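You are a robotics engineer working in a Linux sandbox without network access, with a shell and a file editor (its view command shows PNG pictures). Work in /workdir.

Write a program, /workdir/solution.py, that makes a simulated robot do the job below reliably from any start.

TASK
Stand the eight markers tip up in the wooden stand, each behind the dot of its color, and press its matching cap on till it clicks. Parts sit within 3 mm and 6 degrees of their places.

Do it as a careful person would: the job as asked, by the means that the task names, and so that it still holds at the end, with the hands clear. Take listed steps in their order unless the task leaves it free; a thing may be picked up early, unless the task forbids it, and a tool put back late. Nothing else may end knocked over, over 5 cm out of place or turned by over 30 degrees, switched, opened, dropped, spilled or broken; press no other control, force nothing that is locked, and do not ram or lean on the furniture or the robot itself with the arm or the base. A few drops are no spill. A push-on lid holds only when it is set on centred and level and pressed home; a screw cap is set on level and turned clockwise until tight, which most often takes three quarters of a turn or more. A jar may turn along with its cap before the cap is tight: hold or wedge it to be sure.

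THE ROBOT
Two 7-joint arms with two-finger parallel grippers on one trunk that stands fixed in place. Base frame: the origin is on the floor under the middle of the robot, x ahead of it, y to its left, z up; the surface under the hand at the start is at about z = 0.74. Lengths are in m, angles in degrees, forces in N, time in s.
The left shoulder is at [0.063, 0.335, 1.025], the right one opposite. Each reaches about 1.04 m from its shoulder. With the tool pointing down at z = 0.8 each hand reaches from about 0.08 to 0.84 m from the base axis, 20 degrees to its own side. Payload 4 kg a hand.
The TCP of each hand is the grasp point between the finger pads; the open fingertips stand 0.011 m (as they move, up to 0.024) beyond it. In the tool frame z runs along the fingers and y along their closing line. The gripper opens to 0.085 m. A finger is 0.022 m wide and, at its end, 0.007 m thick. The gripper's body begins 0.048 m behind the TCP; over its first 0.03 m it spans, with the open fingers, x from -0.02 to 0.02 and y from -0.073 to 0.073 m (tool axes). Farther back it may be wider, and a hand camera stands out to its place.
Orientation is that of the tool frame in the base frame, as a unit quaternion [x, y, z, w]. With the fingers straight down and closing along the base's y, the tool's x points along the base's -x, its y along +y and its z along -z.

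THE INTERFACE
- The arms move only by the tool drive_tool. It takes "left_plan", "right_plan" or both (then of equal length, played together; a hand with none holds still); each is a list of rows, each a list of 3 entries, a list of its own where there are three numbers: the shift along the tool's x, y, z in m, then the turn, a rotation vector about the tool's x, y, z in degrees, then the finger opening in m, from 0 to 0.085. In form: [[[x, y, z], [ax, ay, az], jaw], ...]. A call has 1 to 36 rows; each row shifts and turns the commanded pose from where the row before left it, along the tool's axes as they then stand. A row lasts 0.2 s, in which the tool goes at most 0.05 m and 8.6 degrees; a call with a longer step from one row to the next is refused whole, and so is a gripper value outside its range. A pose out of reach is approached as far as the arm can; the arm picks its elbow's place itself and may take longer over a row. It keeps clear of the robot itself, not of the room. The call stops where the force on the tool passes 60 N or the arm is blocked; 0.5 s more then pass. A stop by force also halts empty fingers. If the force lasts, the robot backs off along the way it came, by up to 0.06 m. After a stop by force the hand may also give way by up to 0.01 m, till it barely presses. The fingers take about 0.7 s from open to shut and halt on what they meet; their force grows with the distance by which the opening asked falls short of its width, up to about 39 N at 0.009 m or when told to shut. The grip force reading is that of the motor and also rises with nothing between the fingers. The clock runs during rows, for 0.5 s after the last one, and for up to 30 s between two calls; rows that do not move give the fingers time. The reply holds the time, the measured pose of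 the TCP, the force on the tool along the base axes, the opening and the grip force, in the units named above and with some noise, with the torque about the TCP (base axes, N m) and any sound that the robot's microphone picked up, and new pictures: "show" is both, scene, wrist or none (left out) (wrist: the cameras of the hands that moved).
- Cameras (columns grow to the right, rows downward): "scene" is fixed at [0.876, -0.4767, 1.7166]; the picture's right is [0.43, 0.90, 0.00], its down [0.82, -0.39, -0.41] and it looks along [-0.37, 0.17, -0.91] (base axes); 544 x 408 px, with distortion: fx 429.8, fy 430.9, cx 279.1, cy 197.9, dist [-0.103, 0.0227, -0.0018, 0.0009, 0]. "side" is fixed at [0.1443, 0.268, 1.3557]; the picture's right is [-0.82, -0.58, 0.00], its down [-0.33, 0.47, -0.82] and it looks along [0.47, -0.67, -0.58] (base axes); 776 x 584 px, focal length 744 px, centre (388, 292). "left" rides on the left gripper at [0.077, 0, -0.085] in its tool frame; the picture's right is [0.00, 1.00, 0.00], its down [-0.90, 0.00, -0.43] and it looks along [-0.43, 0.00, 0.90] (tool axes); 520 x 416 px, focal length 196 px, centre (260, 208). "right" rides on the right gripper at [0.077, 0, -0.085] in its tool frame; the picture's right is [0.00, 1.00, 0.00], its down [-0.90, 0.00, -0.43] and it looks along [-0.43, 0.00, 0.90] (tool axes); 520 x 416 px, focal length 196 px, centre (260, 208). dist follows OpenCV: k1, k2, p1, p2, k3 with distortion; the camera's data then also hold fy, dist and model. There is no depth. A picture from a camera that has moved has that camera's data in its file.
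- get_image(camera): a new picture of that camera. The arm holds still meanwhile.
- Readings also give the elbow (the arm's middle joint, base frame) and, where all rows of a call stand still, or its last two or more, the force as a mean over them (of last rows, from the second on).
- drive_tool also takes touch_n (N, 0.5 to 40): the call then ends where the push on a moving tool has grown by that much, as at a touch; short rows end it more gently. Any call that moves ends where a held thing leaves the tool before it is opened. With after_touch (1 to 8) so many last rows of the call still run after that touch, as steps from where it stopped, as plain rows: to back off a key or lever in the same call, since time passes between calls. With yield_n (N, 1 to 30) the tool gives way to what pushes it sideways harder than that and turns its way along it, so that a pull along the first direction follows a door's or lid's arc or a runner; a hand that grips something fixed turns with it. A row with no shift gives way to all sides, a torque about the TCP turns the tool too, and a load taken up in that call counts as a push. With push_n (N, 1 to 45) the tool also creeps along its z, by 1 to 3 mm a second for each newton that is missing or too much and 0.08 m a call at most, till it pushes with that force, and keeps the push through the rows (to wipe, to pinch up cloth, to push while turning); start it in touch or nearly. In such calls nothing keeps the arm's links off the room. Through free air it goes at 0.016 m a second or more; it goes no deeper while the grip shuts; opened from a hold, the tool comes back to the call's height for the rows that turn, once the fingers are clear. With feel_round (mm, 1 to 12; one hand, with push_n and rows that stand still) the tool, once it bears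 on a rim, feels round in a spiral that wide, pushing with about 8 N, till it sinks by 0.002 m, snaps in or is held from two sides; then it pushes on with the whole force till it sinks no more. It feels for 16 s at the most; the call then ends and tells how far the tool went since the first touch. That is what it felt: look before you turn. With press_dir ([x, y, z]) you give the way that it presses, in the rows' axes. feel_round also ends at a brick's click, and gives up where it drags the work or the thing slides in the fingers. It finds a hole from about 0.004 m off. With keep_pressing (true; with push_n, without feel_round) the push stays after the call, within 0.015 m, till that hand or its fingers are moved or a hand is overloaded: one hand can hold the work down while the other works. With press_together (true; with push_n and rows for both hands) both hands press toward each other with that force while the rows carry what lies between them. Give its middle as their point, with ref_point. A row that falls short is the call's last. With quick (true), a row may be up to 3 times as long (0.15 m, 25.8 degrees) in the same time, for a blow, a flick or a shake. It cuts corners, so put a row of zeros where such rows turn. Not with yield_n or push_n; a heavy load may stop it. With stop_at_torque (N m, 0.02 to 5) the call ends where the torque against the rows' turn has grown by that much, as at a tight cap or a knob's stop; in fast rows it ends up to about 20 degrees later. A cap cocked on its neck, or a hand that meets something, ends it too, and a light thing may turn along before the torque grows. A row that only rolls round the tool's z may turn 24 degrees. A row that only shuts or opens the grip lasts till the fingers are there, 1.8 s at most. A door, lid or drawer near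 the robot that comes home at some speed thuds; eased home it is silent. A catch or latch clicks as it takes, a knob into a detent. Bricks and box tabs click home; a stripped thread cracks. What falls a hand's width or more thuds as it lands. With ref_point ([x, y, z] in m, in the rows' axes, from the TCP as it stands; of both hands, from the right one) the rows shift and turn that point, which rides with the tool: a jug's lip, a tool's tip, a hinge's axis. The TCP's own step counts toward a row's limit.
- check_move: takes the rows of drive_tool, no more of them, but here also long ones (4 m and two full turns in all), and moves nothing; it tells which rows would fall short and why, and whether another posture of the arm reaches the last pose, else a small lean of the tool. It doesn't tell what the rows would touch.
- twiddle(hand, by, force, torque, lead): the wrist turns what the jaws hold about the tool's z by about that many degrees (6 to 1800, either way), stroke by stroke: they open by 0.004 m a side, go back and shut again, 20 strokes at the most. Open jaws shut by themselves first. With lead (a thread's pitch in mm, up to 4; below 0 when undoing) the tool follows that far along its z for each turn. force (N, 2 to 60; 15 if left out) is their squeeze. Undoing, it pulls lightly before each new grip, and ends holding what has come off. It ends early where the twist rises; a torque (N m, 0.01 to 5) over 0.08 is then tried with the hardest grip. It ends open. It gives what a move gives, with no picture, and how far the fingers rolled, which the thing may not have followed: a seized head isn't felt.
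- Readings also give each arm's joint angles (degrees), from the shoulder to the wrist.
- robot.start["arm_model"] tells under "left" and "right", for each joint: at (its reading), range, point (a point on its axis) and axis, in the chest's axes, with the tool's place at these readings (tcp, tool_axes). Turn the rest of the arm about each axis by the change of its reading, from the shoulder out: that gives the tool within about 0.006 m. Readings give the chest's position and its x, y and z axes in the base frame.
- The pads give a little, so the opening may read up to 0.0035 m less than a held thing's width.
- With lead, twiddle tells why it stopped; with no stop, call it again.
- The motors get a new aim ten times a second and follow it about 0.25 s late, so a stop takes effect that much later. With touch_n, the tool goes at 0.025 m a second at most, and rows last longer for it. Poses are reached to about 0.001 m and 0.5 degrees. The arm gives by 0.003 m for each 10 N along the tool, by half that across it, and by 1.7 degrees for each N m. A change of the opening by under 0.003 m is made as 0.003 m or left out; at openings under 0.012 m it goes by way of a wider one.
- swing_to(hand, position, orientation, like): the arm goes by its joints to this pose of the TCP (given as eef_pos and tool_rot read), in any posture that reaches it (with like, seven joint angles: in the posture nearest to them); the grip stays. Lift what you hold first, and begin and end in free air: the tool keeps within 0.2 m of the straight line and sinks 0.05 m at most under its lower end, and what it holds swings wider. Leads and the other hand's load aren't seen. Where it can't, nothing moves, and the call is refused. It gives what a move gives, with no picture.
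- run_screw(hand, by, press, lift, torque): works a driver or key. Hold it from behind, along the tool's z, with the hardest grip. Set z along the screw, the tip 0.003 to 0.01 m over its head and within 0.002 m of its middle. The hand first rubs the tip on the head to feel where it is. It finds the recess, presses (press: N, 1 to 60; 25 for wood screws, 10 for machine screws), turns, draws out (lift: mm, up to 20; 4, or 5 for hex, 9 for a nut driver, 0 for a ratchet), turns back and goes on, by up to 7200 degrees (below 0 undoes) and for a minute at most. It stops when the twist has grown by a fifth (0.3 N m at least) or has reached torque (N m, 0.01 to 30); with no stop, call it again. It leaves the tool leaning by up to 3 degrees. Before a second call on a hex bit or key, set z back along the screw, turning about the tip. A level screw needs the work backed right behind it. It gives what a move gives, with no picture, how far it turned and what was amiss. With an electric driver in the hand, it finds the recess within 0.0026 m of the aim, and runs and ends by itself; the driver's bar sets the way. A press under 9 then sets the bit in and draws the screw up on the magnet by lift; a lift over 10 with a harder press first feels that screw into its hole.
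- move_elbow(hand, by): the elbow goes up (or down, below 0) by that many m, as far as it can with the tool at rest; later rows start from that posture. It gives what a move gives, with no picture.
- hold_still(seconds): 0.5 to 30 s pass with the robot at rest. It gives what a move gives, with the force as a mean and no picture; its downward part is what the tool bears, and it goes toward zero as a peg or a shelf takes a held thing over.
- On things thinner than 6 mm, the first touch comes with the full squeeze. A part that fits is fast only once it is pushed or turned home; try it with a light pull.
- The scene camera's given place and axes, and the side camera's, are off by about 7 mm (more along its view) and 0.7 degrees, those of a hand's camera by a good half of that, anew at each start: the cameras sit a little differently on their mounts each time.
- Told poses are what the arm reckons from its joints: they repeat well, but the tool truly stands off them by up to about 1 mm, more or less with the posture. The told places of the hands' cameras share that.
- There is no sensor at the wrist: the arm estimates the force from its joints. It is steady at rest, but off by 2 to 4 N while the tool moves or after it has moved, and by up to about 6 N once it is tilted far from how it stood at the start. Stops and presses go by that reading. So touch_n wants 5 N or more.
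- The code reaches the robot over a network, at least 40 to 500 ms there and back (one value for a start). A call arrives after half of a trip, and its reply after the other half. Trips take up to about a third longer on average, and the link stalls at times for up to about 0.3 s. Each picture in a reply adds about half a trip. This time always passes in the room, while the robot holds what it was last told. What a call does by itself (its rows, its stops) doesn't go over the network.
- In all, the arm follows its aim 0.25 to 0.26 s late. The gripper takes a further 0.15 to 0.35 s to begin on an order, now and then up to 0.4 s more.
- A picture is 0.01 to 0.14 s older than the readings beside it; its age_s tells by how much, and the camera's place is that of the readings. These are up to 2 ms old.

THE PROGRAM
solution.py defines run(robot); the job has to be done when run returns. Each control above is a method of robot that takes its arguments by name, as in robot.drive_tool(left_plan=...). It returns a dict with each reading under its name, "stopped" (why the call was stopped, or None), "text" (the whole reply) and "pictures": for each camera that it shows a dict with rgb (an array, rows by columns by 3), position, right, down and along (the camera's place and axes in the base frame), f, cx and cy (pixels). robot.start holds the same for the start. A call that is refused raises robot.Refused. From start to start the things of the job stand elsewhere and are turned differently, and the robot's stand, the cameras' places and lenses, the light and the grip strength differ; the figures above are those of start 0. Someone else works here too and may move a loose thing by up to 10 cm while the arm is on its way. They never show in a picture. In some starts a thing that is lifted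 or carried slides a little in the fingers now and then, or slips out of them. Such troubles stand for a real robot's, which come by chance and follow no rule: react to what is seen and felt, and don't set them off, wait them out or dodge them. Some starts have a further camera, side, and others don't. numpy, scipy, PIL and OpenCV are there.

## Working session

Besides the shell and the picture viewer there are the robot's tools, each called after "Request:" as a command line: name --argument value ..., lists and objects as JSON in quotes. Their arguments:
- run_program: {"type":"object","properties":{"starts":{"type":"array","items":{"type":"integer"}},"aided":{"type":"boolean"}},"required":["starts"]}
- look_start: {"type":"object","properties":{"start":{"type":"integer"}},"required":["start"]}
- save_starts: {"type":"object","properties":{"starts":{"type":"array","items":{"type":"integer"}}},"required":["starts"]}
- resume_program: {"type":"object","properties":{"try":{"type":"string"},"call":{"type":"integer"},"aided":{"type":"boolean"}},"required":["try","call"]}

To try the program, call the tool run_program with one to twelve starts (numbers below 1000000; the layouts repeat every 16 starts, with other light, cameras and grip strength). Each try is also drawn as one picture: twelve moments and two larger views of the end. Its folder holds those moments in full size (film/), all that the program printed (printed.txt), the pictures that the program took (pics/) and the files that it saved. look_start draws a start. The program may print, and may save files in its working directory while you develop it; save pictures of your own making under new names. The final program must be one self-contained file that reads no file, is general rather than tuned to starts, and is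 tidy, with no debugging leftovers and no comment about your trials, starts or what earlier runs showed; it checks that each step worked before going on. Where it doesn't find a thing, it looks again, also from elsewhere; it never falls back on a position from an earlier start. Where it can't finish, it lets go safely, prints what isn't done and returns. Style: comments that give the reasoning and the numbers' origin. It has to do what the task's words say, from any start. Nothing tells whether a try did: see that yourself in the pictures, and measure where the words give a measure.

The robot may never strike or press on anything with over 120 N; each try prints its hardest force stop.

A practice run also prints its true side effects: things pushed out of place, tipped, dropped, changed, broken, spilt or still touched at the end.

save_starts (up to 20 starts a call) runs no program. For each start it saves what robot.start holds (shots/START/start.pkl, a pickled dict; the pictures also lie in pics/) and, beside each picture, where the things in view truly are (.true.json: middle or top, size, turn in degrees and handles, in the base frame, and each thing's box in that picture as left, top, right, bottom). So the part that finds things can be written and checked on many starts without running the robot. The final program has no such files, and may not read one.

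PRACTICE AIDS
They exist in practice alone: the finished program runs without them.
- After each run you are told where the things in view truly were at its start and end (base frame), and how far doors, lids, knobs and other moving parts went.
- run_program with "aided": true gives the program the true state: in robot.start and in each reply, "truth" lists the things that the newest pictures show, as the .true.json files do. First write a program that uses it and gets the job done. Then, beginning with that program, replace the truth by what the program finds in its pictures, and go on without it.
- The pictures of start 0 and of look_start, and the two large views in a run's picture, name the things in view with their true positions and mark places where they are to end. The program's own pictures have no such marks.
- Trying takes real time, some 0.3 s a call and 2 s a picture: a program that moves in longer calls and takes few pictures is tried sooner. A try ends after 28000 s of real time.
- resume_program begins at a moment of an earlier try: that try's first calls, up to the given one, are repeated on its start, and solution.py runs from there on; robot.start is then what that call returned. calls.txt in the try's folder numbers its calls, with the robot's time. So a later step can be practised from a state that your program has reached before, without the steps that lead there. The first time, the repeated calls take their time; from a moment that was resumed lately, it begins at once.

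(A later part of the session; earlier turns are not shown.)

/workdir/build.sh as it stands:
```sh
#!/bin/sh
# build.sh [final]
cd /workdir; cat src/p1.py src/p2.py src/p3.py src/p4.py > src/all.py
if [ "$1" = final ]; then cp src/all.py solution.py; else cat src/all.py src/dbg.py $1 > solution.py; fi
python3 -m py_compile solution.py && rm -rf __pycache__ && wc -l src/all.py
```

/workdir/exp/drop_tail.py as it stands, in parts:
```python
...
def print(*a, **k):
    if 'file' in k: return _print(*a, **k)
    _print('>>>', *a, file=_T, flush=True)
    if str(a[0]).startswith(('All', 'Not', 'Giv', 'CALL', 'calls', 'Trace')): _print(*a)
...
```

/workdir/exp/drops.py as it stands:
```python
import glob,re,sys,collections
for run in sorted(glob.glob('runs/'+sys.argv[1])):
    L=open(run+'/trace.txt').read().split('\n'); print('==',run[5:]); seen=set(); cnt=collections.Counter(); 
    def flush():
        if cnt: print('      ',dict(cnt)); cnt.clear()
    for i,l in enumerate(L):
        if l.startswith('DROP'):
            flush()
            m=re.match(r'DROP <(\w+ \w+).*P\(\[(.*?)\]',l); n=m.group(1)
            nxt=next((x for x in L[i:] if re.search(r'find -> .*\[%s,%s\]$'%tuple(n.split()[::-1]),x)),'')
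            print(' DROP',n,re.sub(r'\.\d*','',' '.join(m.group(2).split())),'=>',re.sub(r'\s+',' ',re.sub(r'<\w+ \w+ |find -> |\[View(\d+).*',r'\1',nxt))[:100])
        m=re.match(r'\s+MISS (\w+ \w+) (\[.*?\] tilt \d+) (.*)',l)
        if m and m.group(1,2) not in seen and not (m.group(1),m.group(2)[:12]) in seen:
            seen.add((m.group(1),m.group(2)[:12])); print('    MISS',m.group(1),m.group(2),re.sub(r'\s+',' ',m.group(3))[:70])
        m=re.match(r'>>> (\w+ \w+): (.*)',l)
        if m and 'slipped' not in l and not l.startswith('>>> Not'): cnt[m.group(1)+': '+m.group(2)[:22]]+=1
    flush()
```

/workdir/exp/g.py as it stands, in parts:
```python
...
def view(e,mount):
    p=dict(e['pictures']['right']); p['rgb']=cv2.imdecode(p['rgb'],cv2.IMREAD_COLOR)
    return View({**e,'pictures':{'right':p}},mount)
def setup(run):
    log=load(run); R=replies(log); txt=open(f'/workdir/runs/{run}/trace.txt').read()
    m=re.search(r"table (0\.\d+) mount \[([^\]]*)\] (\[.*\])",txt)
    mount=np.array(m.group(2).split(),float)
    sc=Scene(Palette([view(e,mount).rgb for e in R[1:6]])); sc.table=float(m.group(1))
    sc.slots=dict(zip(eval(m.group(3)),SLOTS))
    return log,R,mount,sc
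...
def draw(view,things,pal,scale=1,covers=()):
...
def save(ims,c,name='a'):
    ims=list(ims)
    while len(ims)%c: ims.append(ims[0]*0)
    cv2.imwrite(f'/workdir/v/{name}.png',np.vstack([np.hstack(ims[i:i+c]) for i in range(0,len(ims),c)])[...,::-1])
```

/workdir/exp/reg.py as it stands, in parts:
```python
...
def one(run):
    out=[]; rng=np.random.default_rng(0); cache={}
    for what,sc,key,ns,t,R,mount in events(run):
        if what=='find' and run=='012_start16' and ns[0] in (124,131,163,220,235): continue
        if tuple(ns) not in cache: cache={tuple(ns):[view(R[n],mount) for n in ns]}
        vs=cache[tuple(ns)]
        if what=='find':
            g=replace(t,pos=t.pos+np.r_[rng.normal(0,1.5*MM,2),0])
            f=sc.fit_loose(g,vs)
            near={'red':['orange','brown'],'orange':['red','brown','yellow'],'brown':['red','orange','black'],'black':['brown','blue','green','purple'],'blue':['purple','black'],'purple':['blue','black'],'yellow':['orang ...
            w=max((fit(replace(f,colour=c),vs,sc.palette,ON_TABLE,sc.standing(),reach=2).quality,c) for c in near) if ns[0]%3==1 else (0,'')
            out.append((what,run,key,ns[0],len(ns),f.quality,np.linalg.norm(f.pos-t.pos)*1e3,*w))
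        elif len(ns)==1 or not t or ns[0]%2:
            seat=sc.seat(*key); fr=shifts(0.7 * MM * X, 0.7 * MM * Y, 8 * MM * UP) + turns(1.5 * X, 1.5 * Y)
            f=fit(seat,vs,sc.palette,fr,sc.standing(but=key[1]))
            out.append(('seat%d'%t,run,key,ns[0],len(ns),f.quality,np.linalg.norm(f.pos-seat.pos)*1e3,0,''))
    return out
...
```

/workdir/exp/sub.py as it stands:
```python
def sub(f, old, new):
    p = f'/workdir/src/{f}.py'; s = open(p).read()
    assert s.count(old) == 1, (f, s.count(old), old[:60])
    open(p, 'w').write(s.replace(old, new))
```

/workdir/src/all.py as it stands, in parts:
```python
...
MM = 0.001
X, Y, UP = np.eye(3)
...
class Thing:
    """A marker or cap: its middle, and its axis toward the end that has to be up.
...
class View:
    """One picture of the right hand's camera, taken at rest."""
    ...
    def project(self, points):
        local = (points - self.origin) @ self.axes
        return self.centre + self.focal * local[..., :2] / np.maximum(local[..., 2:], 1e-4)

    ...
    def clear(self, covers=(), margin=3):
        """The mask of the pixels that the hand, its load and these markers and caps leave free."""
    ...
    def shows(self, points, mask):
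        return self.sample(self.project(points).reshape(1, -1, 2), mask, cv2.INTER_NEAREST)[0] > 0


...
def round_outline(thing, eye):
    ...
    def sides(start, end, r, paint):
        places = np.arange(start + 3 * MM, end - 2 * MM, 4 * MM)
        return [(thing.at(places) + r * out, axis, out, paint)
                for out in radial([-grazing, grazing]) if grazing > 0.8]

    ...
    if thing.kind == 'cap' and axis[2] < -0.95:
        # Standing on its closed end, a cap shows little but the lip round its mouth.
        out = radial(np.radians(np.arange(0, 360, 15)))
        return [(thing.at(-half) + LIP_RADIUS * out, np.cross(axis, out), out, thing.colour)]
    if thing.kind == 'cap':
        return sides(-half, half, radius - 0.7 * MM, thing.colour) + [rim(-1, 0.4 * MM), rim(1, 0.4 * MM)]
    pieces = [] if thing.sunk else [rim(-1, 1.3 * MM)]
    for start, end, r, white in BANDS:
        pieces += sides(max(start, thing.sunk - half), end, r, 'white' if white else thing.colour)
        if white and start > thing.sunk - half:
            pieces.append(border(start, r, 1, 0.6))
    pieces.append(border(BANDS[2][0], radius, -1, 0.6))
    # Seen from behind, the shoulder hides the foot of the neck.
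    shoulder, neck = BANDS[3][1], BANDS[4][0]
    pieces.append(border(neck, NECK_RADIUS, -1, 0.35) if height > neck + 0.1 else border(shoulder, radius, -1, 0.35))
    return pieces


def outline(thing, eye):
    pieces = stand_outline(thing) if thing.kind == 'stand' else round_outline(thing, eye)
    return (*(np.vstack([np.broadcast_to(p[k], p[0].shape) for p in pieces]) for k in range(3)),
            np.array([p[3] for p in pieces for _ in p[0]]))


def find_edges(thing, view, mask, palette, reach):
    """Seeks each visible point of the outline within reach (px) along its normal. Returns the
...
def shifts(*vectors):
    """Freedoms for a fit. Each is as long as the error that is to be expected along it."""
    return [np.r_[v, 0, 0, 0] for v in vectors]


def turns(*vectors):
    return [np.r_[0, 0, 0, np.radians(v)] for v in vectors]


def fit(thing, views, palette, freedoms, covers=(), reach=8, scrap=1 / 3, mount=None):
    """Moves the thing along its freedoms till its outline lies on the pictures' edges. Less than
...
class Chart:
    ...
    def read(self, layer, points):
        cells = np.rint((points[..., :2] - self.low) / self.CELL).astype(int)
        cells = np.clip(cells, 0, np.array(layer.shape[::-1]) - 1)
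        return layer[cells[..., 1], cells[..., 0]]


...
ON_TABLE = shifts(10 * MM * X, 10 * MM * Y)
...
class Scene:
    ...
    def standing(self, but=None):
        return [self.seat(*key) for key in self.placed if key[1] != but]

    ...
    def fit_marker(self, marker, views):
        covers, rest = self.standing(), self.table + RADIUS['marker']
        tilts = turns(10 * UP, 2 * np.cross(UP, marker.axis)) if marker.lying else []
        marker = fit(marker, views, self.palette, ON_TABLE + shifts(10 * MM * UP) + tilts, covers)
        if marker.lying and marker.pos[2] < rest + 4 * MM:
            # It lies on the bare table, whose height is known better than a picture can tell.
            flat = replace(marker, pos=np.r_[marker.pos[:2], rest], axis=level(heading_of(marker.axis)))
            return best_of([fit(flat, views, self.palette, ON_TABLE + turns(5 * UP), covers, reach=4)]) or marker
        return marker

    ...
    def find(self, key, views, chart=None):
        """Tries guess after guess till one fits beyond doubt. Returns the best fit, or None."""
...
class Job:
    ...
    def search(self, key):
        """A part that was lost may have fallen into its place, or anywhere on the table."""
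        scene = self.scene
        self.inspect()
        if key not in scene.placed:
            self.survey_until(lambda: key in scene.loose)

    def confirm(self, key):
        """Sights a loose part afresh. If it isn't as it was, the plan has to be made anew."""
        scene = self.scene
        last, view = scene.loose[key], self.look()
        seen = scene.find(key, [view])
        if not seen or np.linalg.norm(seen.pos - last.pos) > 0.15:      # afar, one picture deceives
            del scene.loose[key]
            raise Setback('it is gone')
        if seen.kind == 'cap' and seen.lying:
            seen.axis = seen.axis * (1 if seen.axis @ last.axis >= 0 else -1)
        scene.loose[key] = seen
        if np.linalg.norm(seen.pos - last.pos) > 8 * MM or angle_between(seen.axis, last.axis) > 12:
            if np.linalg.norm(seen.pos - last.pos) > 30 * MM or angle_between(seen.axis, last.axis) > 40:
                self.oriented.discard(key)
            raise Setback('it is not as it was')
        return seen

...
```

```bash
cd /workdir && python3 exp/drops.py '017_*' | cut -c1-200; awk '/put_down/{n=NR} {a[NR]=$0} /no room/{if(!d){d=NR}} END{for(i=d-8;i<d+28;i++) print a[i]}' runs/017_start111/trace.txt | sed 's/  */ /g' | cut -c1-170
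```

```text
== 017_start108
 DROP red marker 575 -133 821 =>  [ 584.7 -108.1 760.6] [ 1. -0.001 0.003] q0.86> err [-0.3 0.9 0.6] tilt 90 15
 DROP red marker 567 -134 821 =>  [ 583. -107.4 760.2] [ 1. -0.004 0.003] q0.91> err [-0. 0.6 0.2] tilt 90 23
 DROP green marker 541 -356 969 =>  [ 637.1 -322.2 747.8] [0.993 0.119 0. ] q0.68> err [ 0.1 0.8 -0.2] tilt 90 46
 DROP purple marker 590 -60 829 =>  [ 580.2 -144.2 761. ] [ 0.946 -0.324 0.028] q0.88> err [ 0.2 0.8 -0. ] tilt 88 69
 DROP brown marker 507 -447 970 =>  [ 386. -328.9 747.8] [0.561 0.828 0. ] q0.84> err [ 0. 0.1 -0.2] tilt 90 87
 DROP green cap 712 -488 921 =>  [ 716.9 -486.7 748.8] [ 0.998 -0.064 0. ] q0.77> err [-0.1 0.3 -0.2] tilt 90 120
    MISS yellow marker [0.38, -0.62, 0.801] tilt 0 None
       {'yellow marker: no room for the hand': 1, 'yellow marker: it is gone': 1, 'yellow marker: it is nowhere to be se': 2}
== 017_start109
 DROP yellow marker 587 -329 969 =>  [ 573.3 -389.6 779.4] [-0.273 -0.962 -0. ] q0.72> err [ 0.3 0.4 -0.6] tilt 90 36
 DROP blue cap 604 -356 943 =>  [ 602.9 -357.1 790.6] [0. 0. 1.] q0.88> err [-0.1 -1.1 -0.4] tilt 0 94
    MISS blue cap [0.603, -0.356, 0.791] tilt 0 <blue cap [ 633.8 -348.4 748.6] [0.974 0.226 0. ] q0.95>
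       {'blue cap: it is gone': 6}
 DROP purple cap 570 -416 943 =>  [ 547. -445.4 790.6] [0. 0. 1.] q0.79> err [-0. 0.6 -0.4] tilt 0 151
    MISS green marker [0.4, -0.62, 0.801] tilt 0 None
       {'purple cap: it is not as it was': 2, 'green marker: no room for the hand': 1, 'green marker: it is gone': 1, 'green marker: it is nowhere to be se': 2}
== 017_start110
 DROP purple marker 590 -61 831 =>  [594.3 -62.2 761.2] [ 1. -0.001 0.001] q0.83> err [-0.7 -0.2 1.2] tilt 90 33
 DROP purple marker 480 -378 970 =>  [ 496.8 -298.4 748.1] [0.162 0.987 0. ] q0.85> err [-0.2 -0.4 0.1] tilt 90 44
 DROP yellow marker 573 -46 919 =>  [593. -61.8 761. ] [ 1. -0.006 0.004] q0.86> err [-1. 0.2 1. ] tilt 90 74
 DROP yellow marker 564 -120 918 =>  None 83
    MISS yellow marker [0.726, -0.194, 0.008] tilt 90 None
    MISS brown marker [0.361, -0.679, 0.801] tilt 0 None
       {'yellow marker: it is nowhere to be se': 3, 'brown marker: no room for the hand': 1, 'brown marker: it is gone': 1, 'brown marker: it is nowhere to be se': 2}
== 017_start111
 DROP blue cap 514 -377 944 => 
 DROP brown cap 494 -446 945 => 
 DROP purple marker 590 -60 919 =>  [534.4 -61. 759.4] [0.989 0.032 0.147] q0.79> err [-0.6 0. 0.4] tilt 79 101
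    MISS purple marker [0.36, -0.621, 0.801] tilt 0 None
       {'purple marker: the fingers shut on no': 2, 'purple marker: no room for the hand': 1, 'purple marker: it is gone': 1, 'purple marker: it is nowhere to be se': 2}
== 017_start112
 DROP red cap 718 -403 821 =>  [ 717.7 -403.9 749.7] [0.935 0.356 0. ] q0.83> err [-0.3 1.1 0.7] tilt 90 15
 DROP red marker 577 -130 821 =>  [580.8 -97.6 762.6] [ 0.947 -0.321 0.024] q0.85> err [-0.2 1.4 1.6] tilt 88 35
 DROP orange marker 584 -301 968 => 
 DROP green marker 582 -371 970 =>  [ 666.3 -235.8 748.7] [0.339 0.941 0. ] q0.79> err [0.3 1.2 0.7] tilt 90 65
 DROP green marker 622 -290 921 =>  [ 661.1 -253.4 748.7] [0.324 0.946 0. ] q0.70> err [-0.9 0.6 0.7] tilt 90 74
 DROP green marker 653 -275 872 =>  [ 661.1 -254.4 748.7] [0.308 0.951 0. ] q0.70> err [-0.9 0.6 0.7] tilt 90 81
       {'green marker: no room for the hand': 6}
== 017_start113
 DROP green marker 589 -155 874 =>  [ 578.1 -155.9 759.3] [ 1. -0.008 -0.002] q0.89> err [ 0.1 0.1 -0.7] tilt 90 42
 DROP green marker 593 -365 970 =>  [ 597.4 -447.3 779.5] [-0.08 -0.997 0.014] q0.78> err [ 0.4 -0.3 -0.5] tilt 90 53
 DROP purple marker 591 -438 969 =>  [ 652.5 -357.5 748.2] [0.046 0.999 0. ] q0.88> err [ 0.5 -1.5 0.2] tilt 90 76
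       {'purple marker: no room for the hand': 26}
set_in_place #605 [marker,purple]
 CHECK right hand would fall short: row 17, 18, 19 (row 17: joint 6 at its end (1 is at the shoulder); short by 0.0 m and 9.0 degrees; another posture of the arm reaches 
put_down #606
 choose -> [[ 0.36 -0.62 0.74],90,90] 
 go P([ 360. -638.6 861.5] [90. 44.8 0. ]) -> None J[-47, 58, 28, 69, -36, 103, -11] t1041.9
 grip View126 <purple marker [-9.3 -0. 17.1] [-0.705 0. -0.709] q0.95> -> <purple marker [-8.8 0.2 16.7] [-0.693 -0. -0.721] q0.63> err [ 0.4 -1. 0.3] tilt 0
 #612 t1047.3 [0.3604, -0.6383, 0.8068] F [0.2, 0.8, 4.5] w 0.0161 
 lower_to P([ 360.2 -637.9 805.9] [90. 43.9 0. ]) -> 0.0009 
>>> purple marker: no room for the hand
recover #614
take #615 [marker,purple]
 choose -> G(135,0,22) 
 go P([ 360.3 -620.5 892. ] [135. 0. 0.]) -> None J[-24, 27, 29, 106, -16, 51, 15] t1056.0
 find_stand -> <wood stand [ 511.2 -357.9 772.7] [ 0.957 -0.29 0. ] q0.98> err [-0.8 0.1 0.7] tilt 0 [View127]
 find -> None [View127][marker,purple]
>>> purple marker: it is gone
recover #618
search #619 [marker,purple]
inspect #619
 go P([ 485.2 -427.9 949. ] [ 0. 10. 0.]) 0.0400 -> None J[32, 26, 65, 108, -35, 56, -132] t1064.5
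 find_stand -> <wood stand [ 511.6 -357.3 771.9] [ 0.958 -0.288 0. ] q0.98> err [-0.4 0.7 -0.1] tilt 0 [View128]
 go P([ 485.6 -287.3 948.1] [ 0. 10. 0.]) 0.0400 -> None J[56, 26, 69, 110, -33, 53, -152] t1067.7
 find_stand -> <wood stand [ 511.9 -357.3 771.8] [ 0.958 -0.288 0. ] q0.98> err [-0.1 0.7 -0.2] tilt 0 [View129]
 is_seated [cap,red] [View128,View129] -> True <red cap [ 556.1 -239.1 858.7] [-0.002 -0.005 1. ] q0.95>
 is_seated [cap,orange] [View128,View129] -> True <orange cap [ 545.2 -273.4 858.6] [-0.015 0.006 1. ] q0.98>
 is_seated [cap,yellow] [View128,View129] -> True <yellow cap [ 534.7 -308.3 859.2] [-0.01 0.001 1. ] q0.97>
 is_seated [cap,green] [View128,View129] -> True <green cap [ 524.9 -342.9 858.4] [-0.009 0.003 1. ] q0.97>
 is_seated [cap,blue] [View128,View129] -> True <blue cap [ 514.7 -376.7 858.5] [-0.008 -0.001 1. ] q0.98>
 is_seated [cap,purple] [View128,View129] -> False <purple cap [ 504. -411.3 854.2] [-0. 0.001 1. ] q0.01>
 is_seated [marker,purple] [View128,View129] -> False <purple marker [ 503.9 -411.3 794.8] [-0.002 -0.001 1. ] q0.05>
 is_seated [cap,brown] [View128,View129] -> True <brown cap [ 493.9 -445.7 858.5] [-0.005 0.006 1. ] q0.95>
 is_seated [cap,black] [View128,View129] -> True <black cap [ 482.9 -480.8 858.8] [-0.008 0.008 1. ] q0.93>
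survey_until #623 <function Job.search.<locals>.<lambda> at 0x7fab264b6f20>
 go P([ 400. 40. 1000.] [90. 0. 0.]) 0.0400 -> None J[72, 32, 42, 78, -21, 78, -120] t1073.9
 go P([ 400. -145. 1000.] [90. 0. 0.]) 0.0400 -> None J[66, 16, 48, 101, -13, 68, -104] t1077.2
 go P([ 400. -330. 1000.] [90. 0. 0.]) 0.0400 -> None J[46, 9, 54, 109, -8, 66, -80] t1080.5
```

```bash
cd /workdir && cat > /tmp/t.py <<'E'
exec(open('/workdir/exp/g.py').read())
ims=[]
run='017_start111'; log,R,mount,sc=setup(run)
t=Thing('marker','purple',np.array([.360,-.621,.801]),UP)
for n in (127,133,134,135,136):
    v=view(R[n],mount); f=sc.fit_marker(t,[v]); print(n,f)
    S=3; im=draw(v,[t],sc.palette,S); c=np.rint(v.project(t.pos)*S).astype(int)
    im=np.pad(im,((600,600),(600,600),(0,0)))[c[1]+400:c[1]+900,c[0]+450:c[0]+750]; ims.append(im)
save(ims,5)
E
python3 /tmp/t.py; grep -n -A45 "DROP <blue cap" runs/017_start109/trace.txt | grep -v "is_seated\|go P\|find_stand\|find -> <[^b]" | sed 's/  */ /g' | cut -c1-170; grep -n "blue cap" runs/017_start109/trace.txt | sed 's/  */ /g' | cut -c1-170 | sed -n 12,40p
```

```text
127 Thing(kind='marker', colour='purple', pos=array([ 0.358, -0.618,  0.791]), axis=array([0., 0., 1.]), quality=0.46805453753124643, sunk=0.0)
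133 Thing(kind='marker', colour='purple', pos=array([ 0.361, -0.62 ,  0.801]), axis=array([0., 0., 1.]), quality=0.32376183280836296, sunk=0.0)
134 Thing(kind='marker', colour='purple', pos=array([ 0.36 , -0.619,  0.799]), axis=array([0., 0., 1.]), quality=0.3555858241228828, sunk=0.0)
135 Thing(kind='marker', colour='purple', pos=array([ 0.352, -0.618,  0.791]), axis=array([0., 0., 1.]), quality=0.6521984640984173, sunk=0.0)
136 Thing(kind='marker', colour='purple', pos=array([ 0.358, -0.621,  0.798]), axis=array([0., 0., 1.]), quality=0.696303368037185, sunk=0.0)
507:DROP <blue cap [ 1.5 -0. 24. ] [-0.173 -0. -0.985] q0.98> P([ 604.5 -356.9 943.5] [59.9 10. -0. ])
508->>> blue cap: the blue cap slipped out
509-recover #461
510-search #462 [cap,blue]
511-inspect #462
529-survey_until #466 <function Job.search.<locals>.<lambda> at 0x7f87b684bba0>
537- end_brightness -> 1.6023502 
539- end_brightness -> 1.9468151 
540- end_brightness -> 1.9461837 
541- end_brightness -> 1.9803554 
542- end_brightness -> 2.0464118 
543- end_brightness -> 0.78015155 
544- end_brightness -> 2.0582721 
545- end_brightness -> 0.78001416 
546- find -> <blue cap [ 602.9 -357.1 790.6] [0. 0. 1.] q0.88> err [-0.1 -1.1 -0.4] tilt 0 [View94,View95,View96,View97][cap,blue]
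547- end_brightness -> 1.8150218 
549- end_brightness -> 1.8897276 
550- find -> <brown cap [ 673.1 -317.1 758.6] [0. 0. 1.] q0.95> err [ 0.1 0.9 -0.4] tilt 0 [View94,View95,View96,View97][cap,brown]
551- end_brightness -> 2.5007956 
552- find -> <black cap [ 675.5 -380.6 758.6] [0. 0. 1.] q0.95> [View94,View95,View96,View97][cap,black]
573: is_seated [cap,blue] [View100,View101] -> False <blue cap [ 578.2 -380.9 863.6] [-0.001 -0.002 1. ] q0.19>
595: find -> <blue cap [ 604. -356.4 790.6] [0. 0. 1.] q0.96> err [ 1. -0.4 -0.4] tilt 0 [View102,View103,View104,View105][cap,blue]
608:>>> blue cap: it is gone
624: find -> <blue cap [ 604.1 -356.6 790.6] [0. 0. 1.] q0.95> err [ 1.1 -0.6 -0.4] tilt 0 [View108,View109,View110,View111][cap,blue]
638:>>> blue cap: it is gone
651: is_seated [cap,blue] [View114,View115] -> False <blue cap [ 578.1 -381.1 863.4] [-0. 0.002 1. ] q0.20>
672: find -> <blue cap [ 633.8 -348.4 748.6] [0.974 0.226 0. ] q0.95> err [ 30.8 7.6 -42.4] tilt 0 [View116,View117,View118,View119][cap,blue]
680: MISS blue cap [0.603, -0.356, 0.791] tilt 0 <blue cap [ 633.8 -348.4 748.6] [0.974 0.226 0. ] q0.95>
690:>>> blue cap: it is gone
703: is_seated [cap,blue] [View122,View123] -> False <blue cap [ 578.1 -381.1 863.3] [0.001 0.002 1. ] q0.17>
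723: find -> <blue cap [ 633.5 -348.3 748.6] [0.968 0.251 0. ] q0.98> err [ 30.5 7.7 -42.4] tilt 0 [View124,View125,View126,View127][cap,blue]
731: MISS blue cap [0.603, -0.356, 0.791] tilt 0 <blue cap [ 633.5 -348.3 748.6] [0.968 0.251 0. ] q0.98>
741:>>> blue cap: it is gone
760: find -> <blue cap [ 602.8 -357.4 790.6] [0. 0. 1.] q0.77> err [-0.2 -1.4 -0.4] tilt 0 [View130,View131,View132,View133][cap,blue]
774:>>> blue cap: it is gone
787: is_seated [cap,blue] [View136,View137] -> False <blue cap [ 578.1 -381.2 863.3] [ 0.001 -0. 1. ] q0.19>
812: find -> <blue cap [ 602.8 -357.3 790.6] [0. 0. 1.] q0.86> err [-0.2 -1.3 -0.4] tilt 0 [View138,View139,View140,View141][cap,blue]
825: find -> <blue cap [ 604.5 -356.3 790.6] [0. 0. 1.] q0.98> err [ 1.5 -0.3 -0.4] tilt 0 [View143][cap,blue]
829: find -> <blue cap [ 604.8 -356.2 790.6] [0. 0. 1.] q0.98> err [ 1.8 -0.2 -0.4] tilt 0 [View144][cap,blue]
835: grip View145 <blue cap [-0.6 -0. 23.8] [ 0.172 -0. -0.985] q0.98> -> <blue cap [ 0.1 -0.1 23.7] [ 0.164 0. -0.987] q0.74> err [ 1.2 -1.4 0.2] tilt 0
844: is_seated [cap,blue] [View146] -> True <blue cap [ 577.6 -381.2 859.6] [0.001 0.007 1. ] q0.99>
872: is_seated [cap,blue] [View149,View150] -> True <blue cap [ 577.9 -380.7 858.7] [0.002 0.003 1. ] q0.95>
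1025: is_seated [cap,blue] [View177,View178] -> True <blue cap [ 578.1 -380.9 858.7] [0.004 0. 1. ] q0.90>
1079: is_seated [cap,blue] [View185,View186] -> True <blue cap [ 578.2 -380.8 858.6] [0.003 0.002 1. ] q0.93>
1129: is_seated [cap,blue] [View202,View203] -> True <blue cap [ 578.2 -380.9 858.7] [0.004 0.003 1. ] q0.92>
1144: is_seated [cap,blue] [View204,View205] -> True <blue cap [ 578.2 -380.9 858.4] [ 0.003 -0. 1. ] q0.92>
1194: is_seated [cap,blue] [View221,View222] -> True <blue cap [ 578.2 -380.7 858.6] [0.005 0.003 1. ] q0.96>
```

View /workdir/v/a.png

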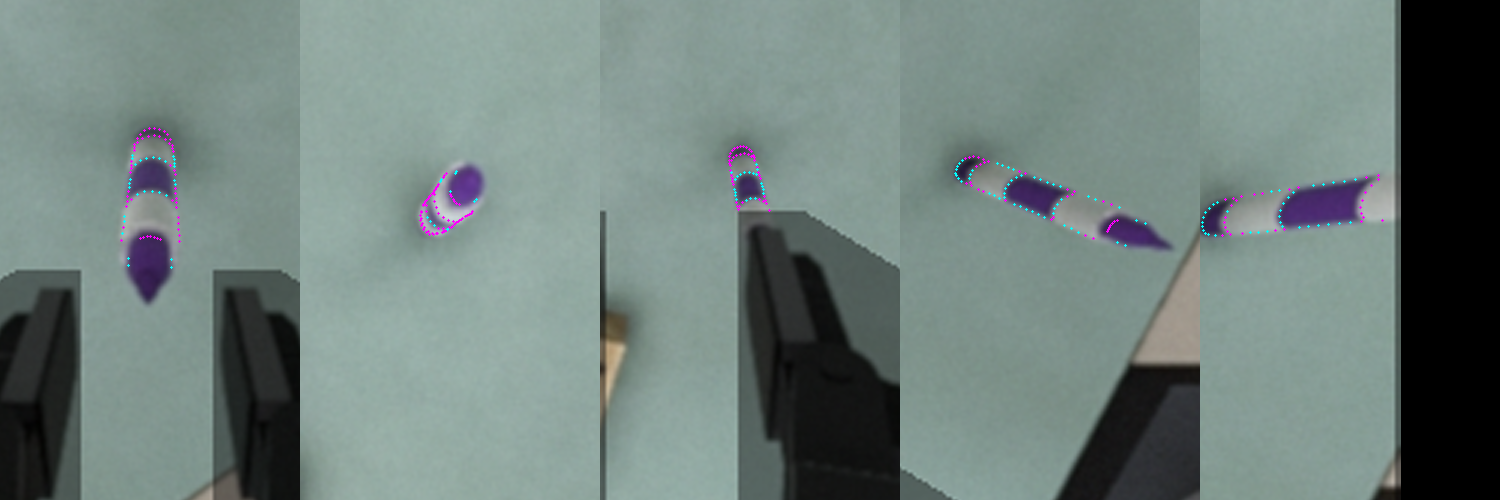

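```bash
cd /workdir && cat > exp/slips.py <<'E'
import glob,re,sys,pickle,numpy as np
n=0
for run in sorted(glob.glob('runs/'+sys.argv[1])):
    try: L=open(run+'/trace.txt').read().split('\n')
    except: continue
    n+=1
    for i,l in enumerate(L):
        m=re.match(r'>>> \w+ \w+: the (\w+) (\w+) slipped',l)
        if m and not any(x.startswith('DROP') for x in L[i-4:i]):
            step=next(x for x in L[i::-1] if re.match('take|put_down|set_in',x)).split()[0]
            at=next((x for x in L[i::-1] if re.match(r'\s+#\d+ t',x)),'')
            nxt=next((x for x in L[i:] if re.search(r'find -> .*\[%s,%s\]$'%m.group(2,1),x)),'')
            print(run[5:],*m.group(1,2),step,re.sub(r'\.\d+','',' '.join(re.findall(r'\[.*?\]',at)[0].replace('0.','').split()))[:24],'=>',re.sub(r'\s+',' ',re.sub(r'<\w+ \w+ |find -> |>.*','',nxt))[:52])
print(n,'runs')
E
python3 exp/slips.py '01[1-47]_*'
```

```text
011_start1 orange marker put_down [4394, -4037, 9045] =>  [ 441.3 -401.7 748.1] [-0.006 1. 0. ] q0.89
011_start1 brown marker set_in_place [4107, -1948, 969] =>  [ 405.7 -190.3 748.1] [0.019 1. 0. ] q0.89
011_start1 black marker put_down [5899, -565, 9188] =>  [ 591.1 -569.6 758.4] [ 0.738 -0.668 0.094] q0.82
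011_start6 red cap put_down [4383, -4156, 8412] =>  [ 438.6 -361.5 749.1] [-0.021 1. 0. ] q0.87
011_start6 orange marker put_down [4471, -4334, 9172] =>  [ 442.7 -449. 748.1] [0.276 0.961 0. ] q0.92
011_start6 purple marker set_in_place [4172, -236, 9695] =>  [ 409.6 -203.1 748.1] [0. 1. 0.] q0.89
011_start8 blue marker put_down [3819, -3624, 9203] =>  [ 356.6 -362.1 748.1] [-0.041 0.999 0. ] q0.90
011_start8 yellow marker set_in_place [3766, -3548, 9696] =>  [ 375.3 -374.5 748.1] [-0.019 1. 0. ] q0.77
011_start8 orange marker set_in_place [4402, -2535, 8653] =>  [ 436.2 -262.9 748.1] [-0.074 0.997 0. ] q0.87
011_start8 orange marker set_in_place [4349, -2567, 9462] =>  [ 443.1 -274.6 748.1] [-0.059 0.998 0. ] q0.89
012_start29 black marker set_in_place [5318, -4962, 9689] =>  [ 489. -318.2 748.6] [-0.331 0.944 0. ] q0.77
012_start30 brown marker put_down [4414, -4024, 8901] =>  [ 441.1 -375. 748. ] [0.001 1. 0. ] q0.83
013_start32 orange marker put_down [5428, -5457, 9195] =>  [ 465. -608.7 748.3] [-0.887 -0.462 0. ] q0.78
013_start33 green marker put_down [4403, -4037, 9187] =>  [ 435.2 -401.7 748.2] [0.084 0.996 0. ] q0.86
013_start34 red marker set_in_place [4169, -3753, 8729] =>  [ 419.9 -388.9 748.7] [0.006 1. 0. ] q0.86
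013_start34 red marker set_in_place [4202, -3815, 8459] =>  [ 415.2 -391.8 748.7] [0.003 1. 0. ] q0.81
013_start40 yellow marker set_in_place [4418, -3868, 9704] =>  [ 452.5 -319.2 748.4] [0.206 0.979 0. ] q0.79
014_start101 black marker set_in_place [4744, -4734, 9699] =>  [ 377.3 -482.3 748.1] [-0.995 -0.103 0. ] q0.82
014_start106 red marker put_down [38, -4022, 7795] =>  [ 378.9 -401.9 748. ] [0.005 1. 0. ] q0.81
40 runs
```

```bash
cd /workdir && python3 exp/reg.py '013_*' > /tmp/reg_before.txt; python3 - <<'E'
exec(open('/workdir/exp/sub.py').read())
sub('p1','''        pieces += sides(max(start, thing.sunk - half), end, r, 'white' if white else thing.colour)
''','''        if not (white and abs(height) > 1.6 * np.linalg.norm(offset)):     # end on, white mirrors the table
            pieces += sides(max(start, thing.sunk - half), end, r, 'white' if white else thing.colour)
''')
sub('p3','''        tilts = turns(10 * UP, 2 * np.cross(UP, marker.axis)) if marker.lying else []
        marker = fit(marker, views, self.palette, ON_TABLE + shifts(10 * MM * UP) + tilts, covers)
        if marker.lying and marker.pos[2] < rest + 4 * MM:
''','''        if not marker.lying:
            return fit(marker, views, self.palette, ON_TABLE, covers)
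        freedoms = ON_TABLE + shifts(10 * MM * UP) + turns(10 * UP, 2 * np.cross(UP, marker.axis))
        marker = fit(marker, views, self.palette, freedoms, covers)
        if marker.pos[2] < rest + 4 * MM:
''')
sub('p4','''        seen = scene.find(key, [view])
        if not seen or np.linalg.norm(seen.pos - last.pos) > 0.15:      # afar, one picture deceives
''','''        if view.shows(outline(last, view.origin)[0], view.clear(scene.standing())).mean() < 0.4:
            return last                 # the markers hide it from here, so the grip has to tell
        seen = scene.find(key, [view])
        if not seen or np.linalg.norm(seen.pos - last.pos) > 0.15:      # afar, one picture deceives
''')
E
./build.sh; sed -i 's/f=sc.fit_loose(g,vs)/f=(sc.fit_cap if g.kind=="cap" else sc.fit_marker)(g,vs)/' exp/reg.py
python3 exp/reg.py '013_*' | cut -c1-330
cat > /tmp/t.py <<'E'
exec(open('/workdir/exp/g.py').read())
for run,c,p in (('017_start108','yellow',(.38,-.62)),('017_start109','green',(.4,-.62)),('017_start110','brown',(.361,-.679)),('017_start111','purple',(.36,-.621))):
    log,R,mount,sc=setup(run); txt=open(f'runs/{run}/trace.txt').read()
    n=int(re.findall(r'find -> None +\[View(\d+)\]\[marker,%s'%c,txt)[-1])
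    t=Thing('marker',c,np.r_[p,.801]+[.001,-.001,0],UP)
    f=sc.fit_marker(t,[view(R[n],mount)]); print(n,c,((f.pos[:2]-p)*1e3).round(1),round(f.quality,2),[round(sc.fit_marker(t,[view(R[k],mount) for k in range(n+3+5*j,n+8+5*j)]).quality,2) for j in range(3)])
E
python3 /tmp/t.py
```

```text
1533 src/all.py
find cap red 0.83/0.88/0.95 ora 0.00/0.80/0.95 yel 0.78/0.81/0.91 gre 0.76/0.82/0.94 blu 0.83/0.89/0.97 pur 0.79/0.84/0.95 bro 0.73/0.74/0.94 bla 0.73/0.75/0.95
find marker red 0.79/0.80/0.87 ora 0.78/0.83/0.89 yel 0.66/0.74/0.87 gre 0.75/0.80/0.89 blu 0.87/0.88/0.93 pur 0.77/0.82/0.89 bro 0.78/0.80/0.88 bla 0.79/0.80/0.91
seat1 cap red 0.91/0.92/0.95 ora 0.90/0.91/0.96 yel 0.79/0.83/0.94 gre 0.91/0.93/0.97 blu 0.95/0.96/0.98 pur 0.94/0.96/0.98 bro 0.90/0.91/0.97 bla 0.84/0.89/0.96
seat1 marker red 0.64/0.65/0.71 ora 0.67/0.68/0.76 yel 0.65/0.69/0.77 gre 0.63/0.65/0.79 blu 0.63/0.64/0.75 pur 0.72/0.74/0.79 bro 0.61/0.61/0.68 bla 0.68/0.68/0.77
seat0 cap red 0.18/0.17/0.06 ora 0.21/0.18/0.02 yel 0.14/0.12/0.02 gre 0.13/0.10/0.02 blu 0.14/0.11/0.02 pur 0.15/0.12/0.02 bro 0.21/0.16/0.02 bla 0.12/0.11/0.07
seat0 marker red 0.09/0.09/0.06 ora 0.14/0.12/0.04 yel 0.06/0.06/0.05 gre 0.05/0.05/0.04 blu 0.06/0.05/0.03 pur 0.04/0.04/0.03 bro 0.20/0.20/0.18 bla 0.17/0.15/0.05
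lowest
start39 orangec V57/1 q0.00 d2.1 w0.00; start40 yellowm V76/1 q0.66 d0.1 w0.24orange; start32 brownc V119/1 q0.73 d0.1 w0.00; start39 blackc V68/5 q0.73 d0.2 w0.00; start39 brownc V44/5 q0.73 d0.1 w0.00; start39 yellowm V60/5 q0.74 d0.2 w0.00; start40 yellowm V1/5 q0.74 d0.0 w0.40orange;
farthest
start39 orangec V57/1 q0.00 d2.1 w0.00; start39 yellowm V92/1 q0.84 d1.3 w0.00; start40 yellowm V65/1 q0.86 d0.8 w0.00; start45 yellowm V31/1 q0.87 d0.8 w0.29orange; start39 yellowm V93/1 q0.88 d0.8 w0.00; start34 redm V24/1 q0.88 d0.7 w0.00; start34 yellowm V54/1 q0.90 d0.7 w0.00;
wrong
start40 yellowm V64/1 q0.84 d0.2 w0.47orange; start38 brownm V64/1 q0.90 d0.1 w0.41orange; start33 brownc V112/1 q0.89 d0.1 w0.40black; start38 brownm V1/5 q0.87 d0.0 w0.40orange; start40 yellowm V1/5 q0.74 d0.0 w0.40orange; start34 blackm V88/1 q0.93 d0.2 w0.38brown; start40 yellowm V67/1 q0.92 d0.0 w0.37orange;
seat1 low
start45 brownm V64/1 q0.61 d0.3 w0.00; start35 brownm V78/1 q0.62 d0.7 w0.00; start39 brownm V127/1 q0.63 d0.2 w0.00; start45 bluem V50/1 q0.63 d0.3 w0.00; start39 greenm V106/1 q0.63 d0.6 w0.00; start45 redm V22/1 q0.64 d0.7 w0.00; start39 bluem V113/1 q0.65 d0.1 w0.00;
seat1 far
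start34 redc V99/1 q0.92 d3.1 w0.00; start40 greenc V120/1 q0.91 d3.0 w0.00; start45 purplec V100/1 q0.99 d3.0 w0.00; start40 redc V135/1 q0.95 d3.0 w0.00; start40 orangec V130/1 q0.90 d3.0 w0.00; start40 blackc V100/1 q0.92 d3.0 w0.00; start40 brownc V105/1 q0.98 d2.9 w0.00;
seat0 high
start33 orangec V40/2 q0.21 d3.0 w0.00; start40 brownc V68/2 q0.21 d3.7 w0.00; start32 brownm V32/2 q0.20 d14.1 w0.00; start33 brownm V40/2 q0.19 d14.4 w0.00; start33 redc V40/2 q0.18 d2.7 w0.00; start34 brownm V27/2 q0.18 d13.8 w0.00; start34 brownm V35/2 q0.18 d13.8 w0.00;
164 yellow [-0.1  0.2] 0.42 [0.65, 0.57, 0.37]
184 green [-0.  -1.3] 0.5 [0.65, 0.59, 0.42]
148 brown [-0.4 -0.1] 0.48 [0.63, 0.58, 0.38]
127 purple [0.4 0. ] 0.4 [0.32, 0.61, 0.53]multiprocessing.pool.RemoteTraceback: 
"""
Traceback (most recent call last):
  File "/workdir/exp/reg.py", line 32, in one
    f=sc.fit_loose(g,vs)
      ^^^^^^^^^^^^
AttributeError: 'Scene' object has no attribute 'fit_loose'
"""

The above exception was the direct cause of the following exception:

Traceback (most recent call last):
  File "/workdir/exp/reg.py", line 43, in <module>
    rows=sum(multiprocessing.Pool(2).map(one,runs,1),[])
             ~~~~~~~~~~~~~~~~~~~~~~~~~~~^^^^^^^^^^^^
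AttributeError: 'Scene' object has no attribute 'fit_loose'
```

```bash
cd /workdir && grep -n "View57\]" runs/013_start39/trace.txt | sed 's/  */ /g'; grep -n -B6 "View57\]\[cap" runs/013_start39/trace.txt | sed 's/  */ /g' | cut -c1-150; cat > /tmp/t.py <<'E'
exec(open('/workdir/exp/g.py').read())
ims=[]
for run,c,p in (('017_start108','yellow',(.38,-.62)),('017_start109','green',(.4,-.62)),('017_start110','brown',(.361,-.679)),('017_start111','purple',(.36,-.621))):
    log,R,mount,sc=setup(run); txt=open(f'runs/{run}/trace.txt').read()
    n=int(re.findall(r'find -> None +\[View(\d+)\]\[marker,%s'%c,txt)[-1])
    t=Thing('marker',c,np.r_[p,.801],UP); v=view(R[n],mount)
    f=sc.fit_marker(t,[v])
    S=8; im=draw(v,[f],sc.palette,S); cc=np.rint(v.project(t.pos)*S).astype(int)
    im=np.pad(im,((600,600),(600,600),(0,0)))[cc[1]+420:cc[1]+950,cc[0]+480:cc[0]+720]; ims.append(im)
    P,nn,off,su=find_edges(f,v,v.clear(),sc.palette,2); print(c,' '.join('%d:%.1f/%.1f'%(round((q[2]-.801)*1e3),o,s) for q,o,s in list(zip(P,off,su))[::3]))
save(ims,4)
E
python3 /tmp/t.py
```

```text
96: find -> None [View57][cap,orange]
90- find_stand -> <wood stand [ 554.7 -338.8 771.8] [ 0.999 -0.044 0. ] q0.65> [View56]
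91- #123 t252.1 [0.4001, -0.4007, 0.7663] F [-0.6, 0.5, 2.7] w 0.0185 
92- lower_to P([ 399.9 -401.2 765.7] [90. 2. 0.]) -> 0.0006 
93-take #125 [cap,orange]
94-find_mouth #125 [cap,orange]
95- go P([ 400.3 -426.7 848.2] [90.2 20. 0. ]) -> None J[2, 36, 47, 115, -46, 64, -17] t257.2
96: find -> None [View57][cap,orange]
yellow -60:0.2/0.1 -60:0.0/0.2 -60:0.3/0.1 -58:-0.2/0.1 -58:-1.6/0.1 -47:-0.7/0.1 -47:0.4/0.7 -47:-1.7/0.1 -9:-0.7/1.0 3:0.3/0.1 -13:-0.5/1.0 -1:-0.3/0.1 11:0.4/0.1 11:-0.1/1.0 11:0.3/0.1 40:0.9/1.0 -20:-0.4/1.0 -20:-0.1/1.0 37:1.1/1.0 37:1.4/1.0 37:1.2/1.0
green -60:-1.1/0.1 -60:-0.1/1.0 -60:0.0/0.8 -58:-0.4/0.1 -58:-1.2/0.1 -47:0.0/0.1 -47:0.1/0.9 -47:0.4/0.1 -9:-0.3/0.9 3:-1.0/0.1 -13:-0.1/1.0 -1:-0.2/0.2 11:0.1/0.1 11:-0.1/0.9 11:0.2/0.1 40:0.3/1.0 -20:-0.1/1.0 -20:-0.0/1.0 37:1.4/1.0 37:-1.9/0.0 37:2.0/1.0
brown -60:0.6/0.1 -60:-0.1/1.0 -60:-0.2/0.3 -58:-0.6/0.1 -58:-1.2/0.1 -47:0.1/0.1 -47:0.4/0.3 -47:0.4/0.1 -9:-0.0/1.0 3:-1.2/0.1 -13:-0.1/1.0 -1:0.0/0.1 11:-0.0/0.1 11:-0.0/1.0 11:0.0/0.1 40:0.6/1.0 -20:-0.2/1.0 -20:-0.2/1.0 37:1.6/1.0 37:2.0/1.0 37:2.2/1.0
purple -60:-1.6/0.1 -60:-0.2/0.1 -60:0.1/0.1 -58:-0.9/0.1 -58:-0.4/0.1 -47:0.4/0.1 -47:0.2/0.1 -47:0.1/0.1 -9:-0.8/0.9 3:-1.6/0.1 -13:-0.3/1.0 -1:-2.0/0.1 11:0.4/0.1 11:0.1/0.9 11:0.1/0.1 40:0.0/1.0 -20:-0.9/0.9 -20:-0.6/1.0 37:1.6/1.0 37:1.7/1.0 37:1.5/1.0
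```

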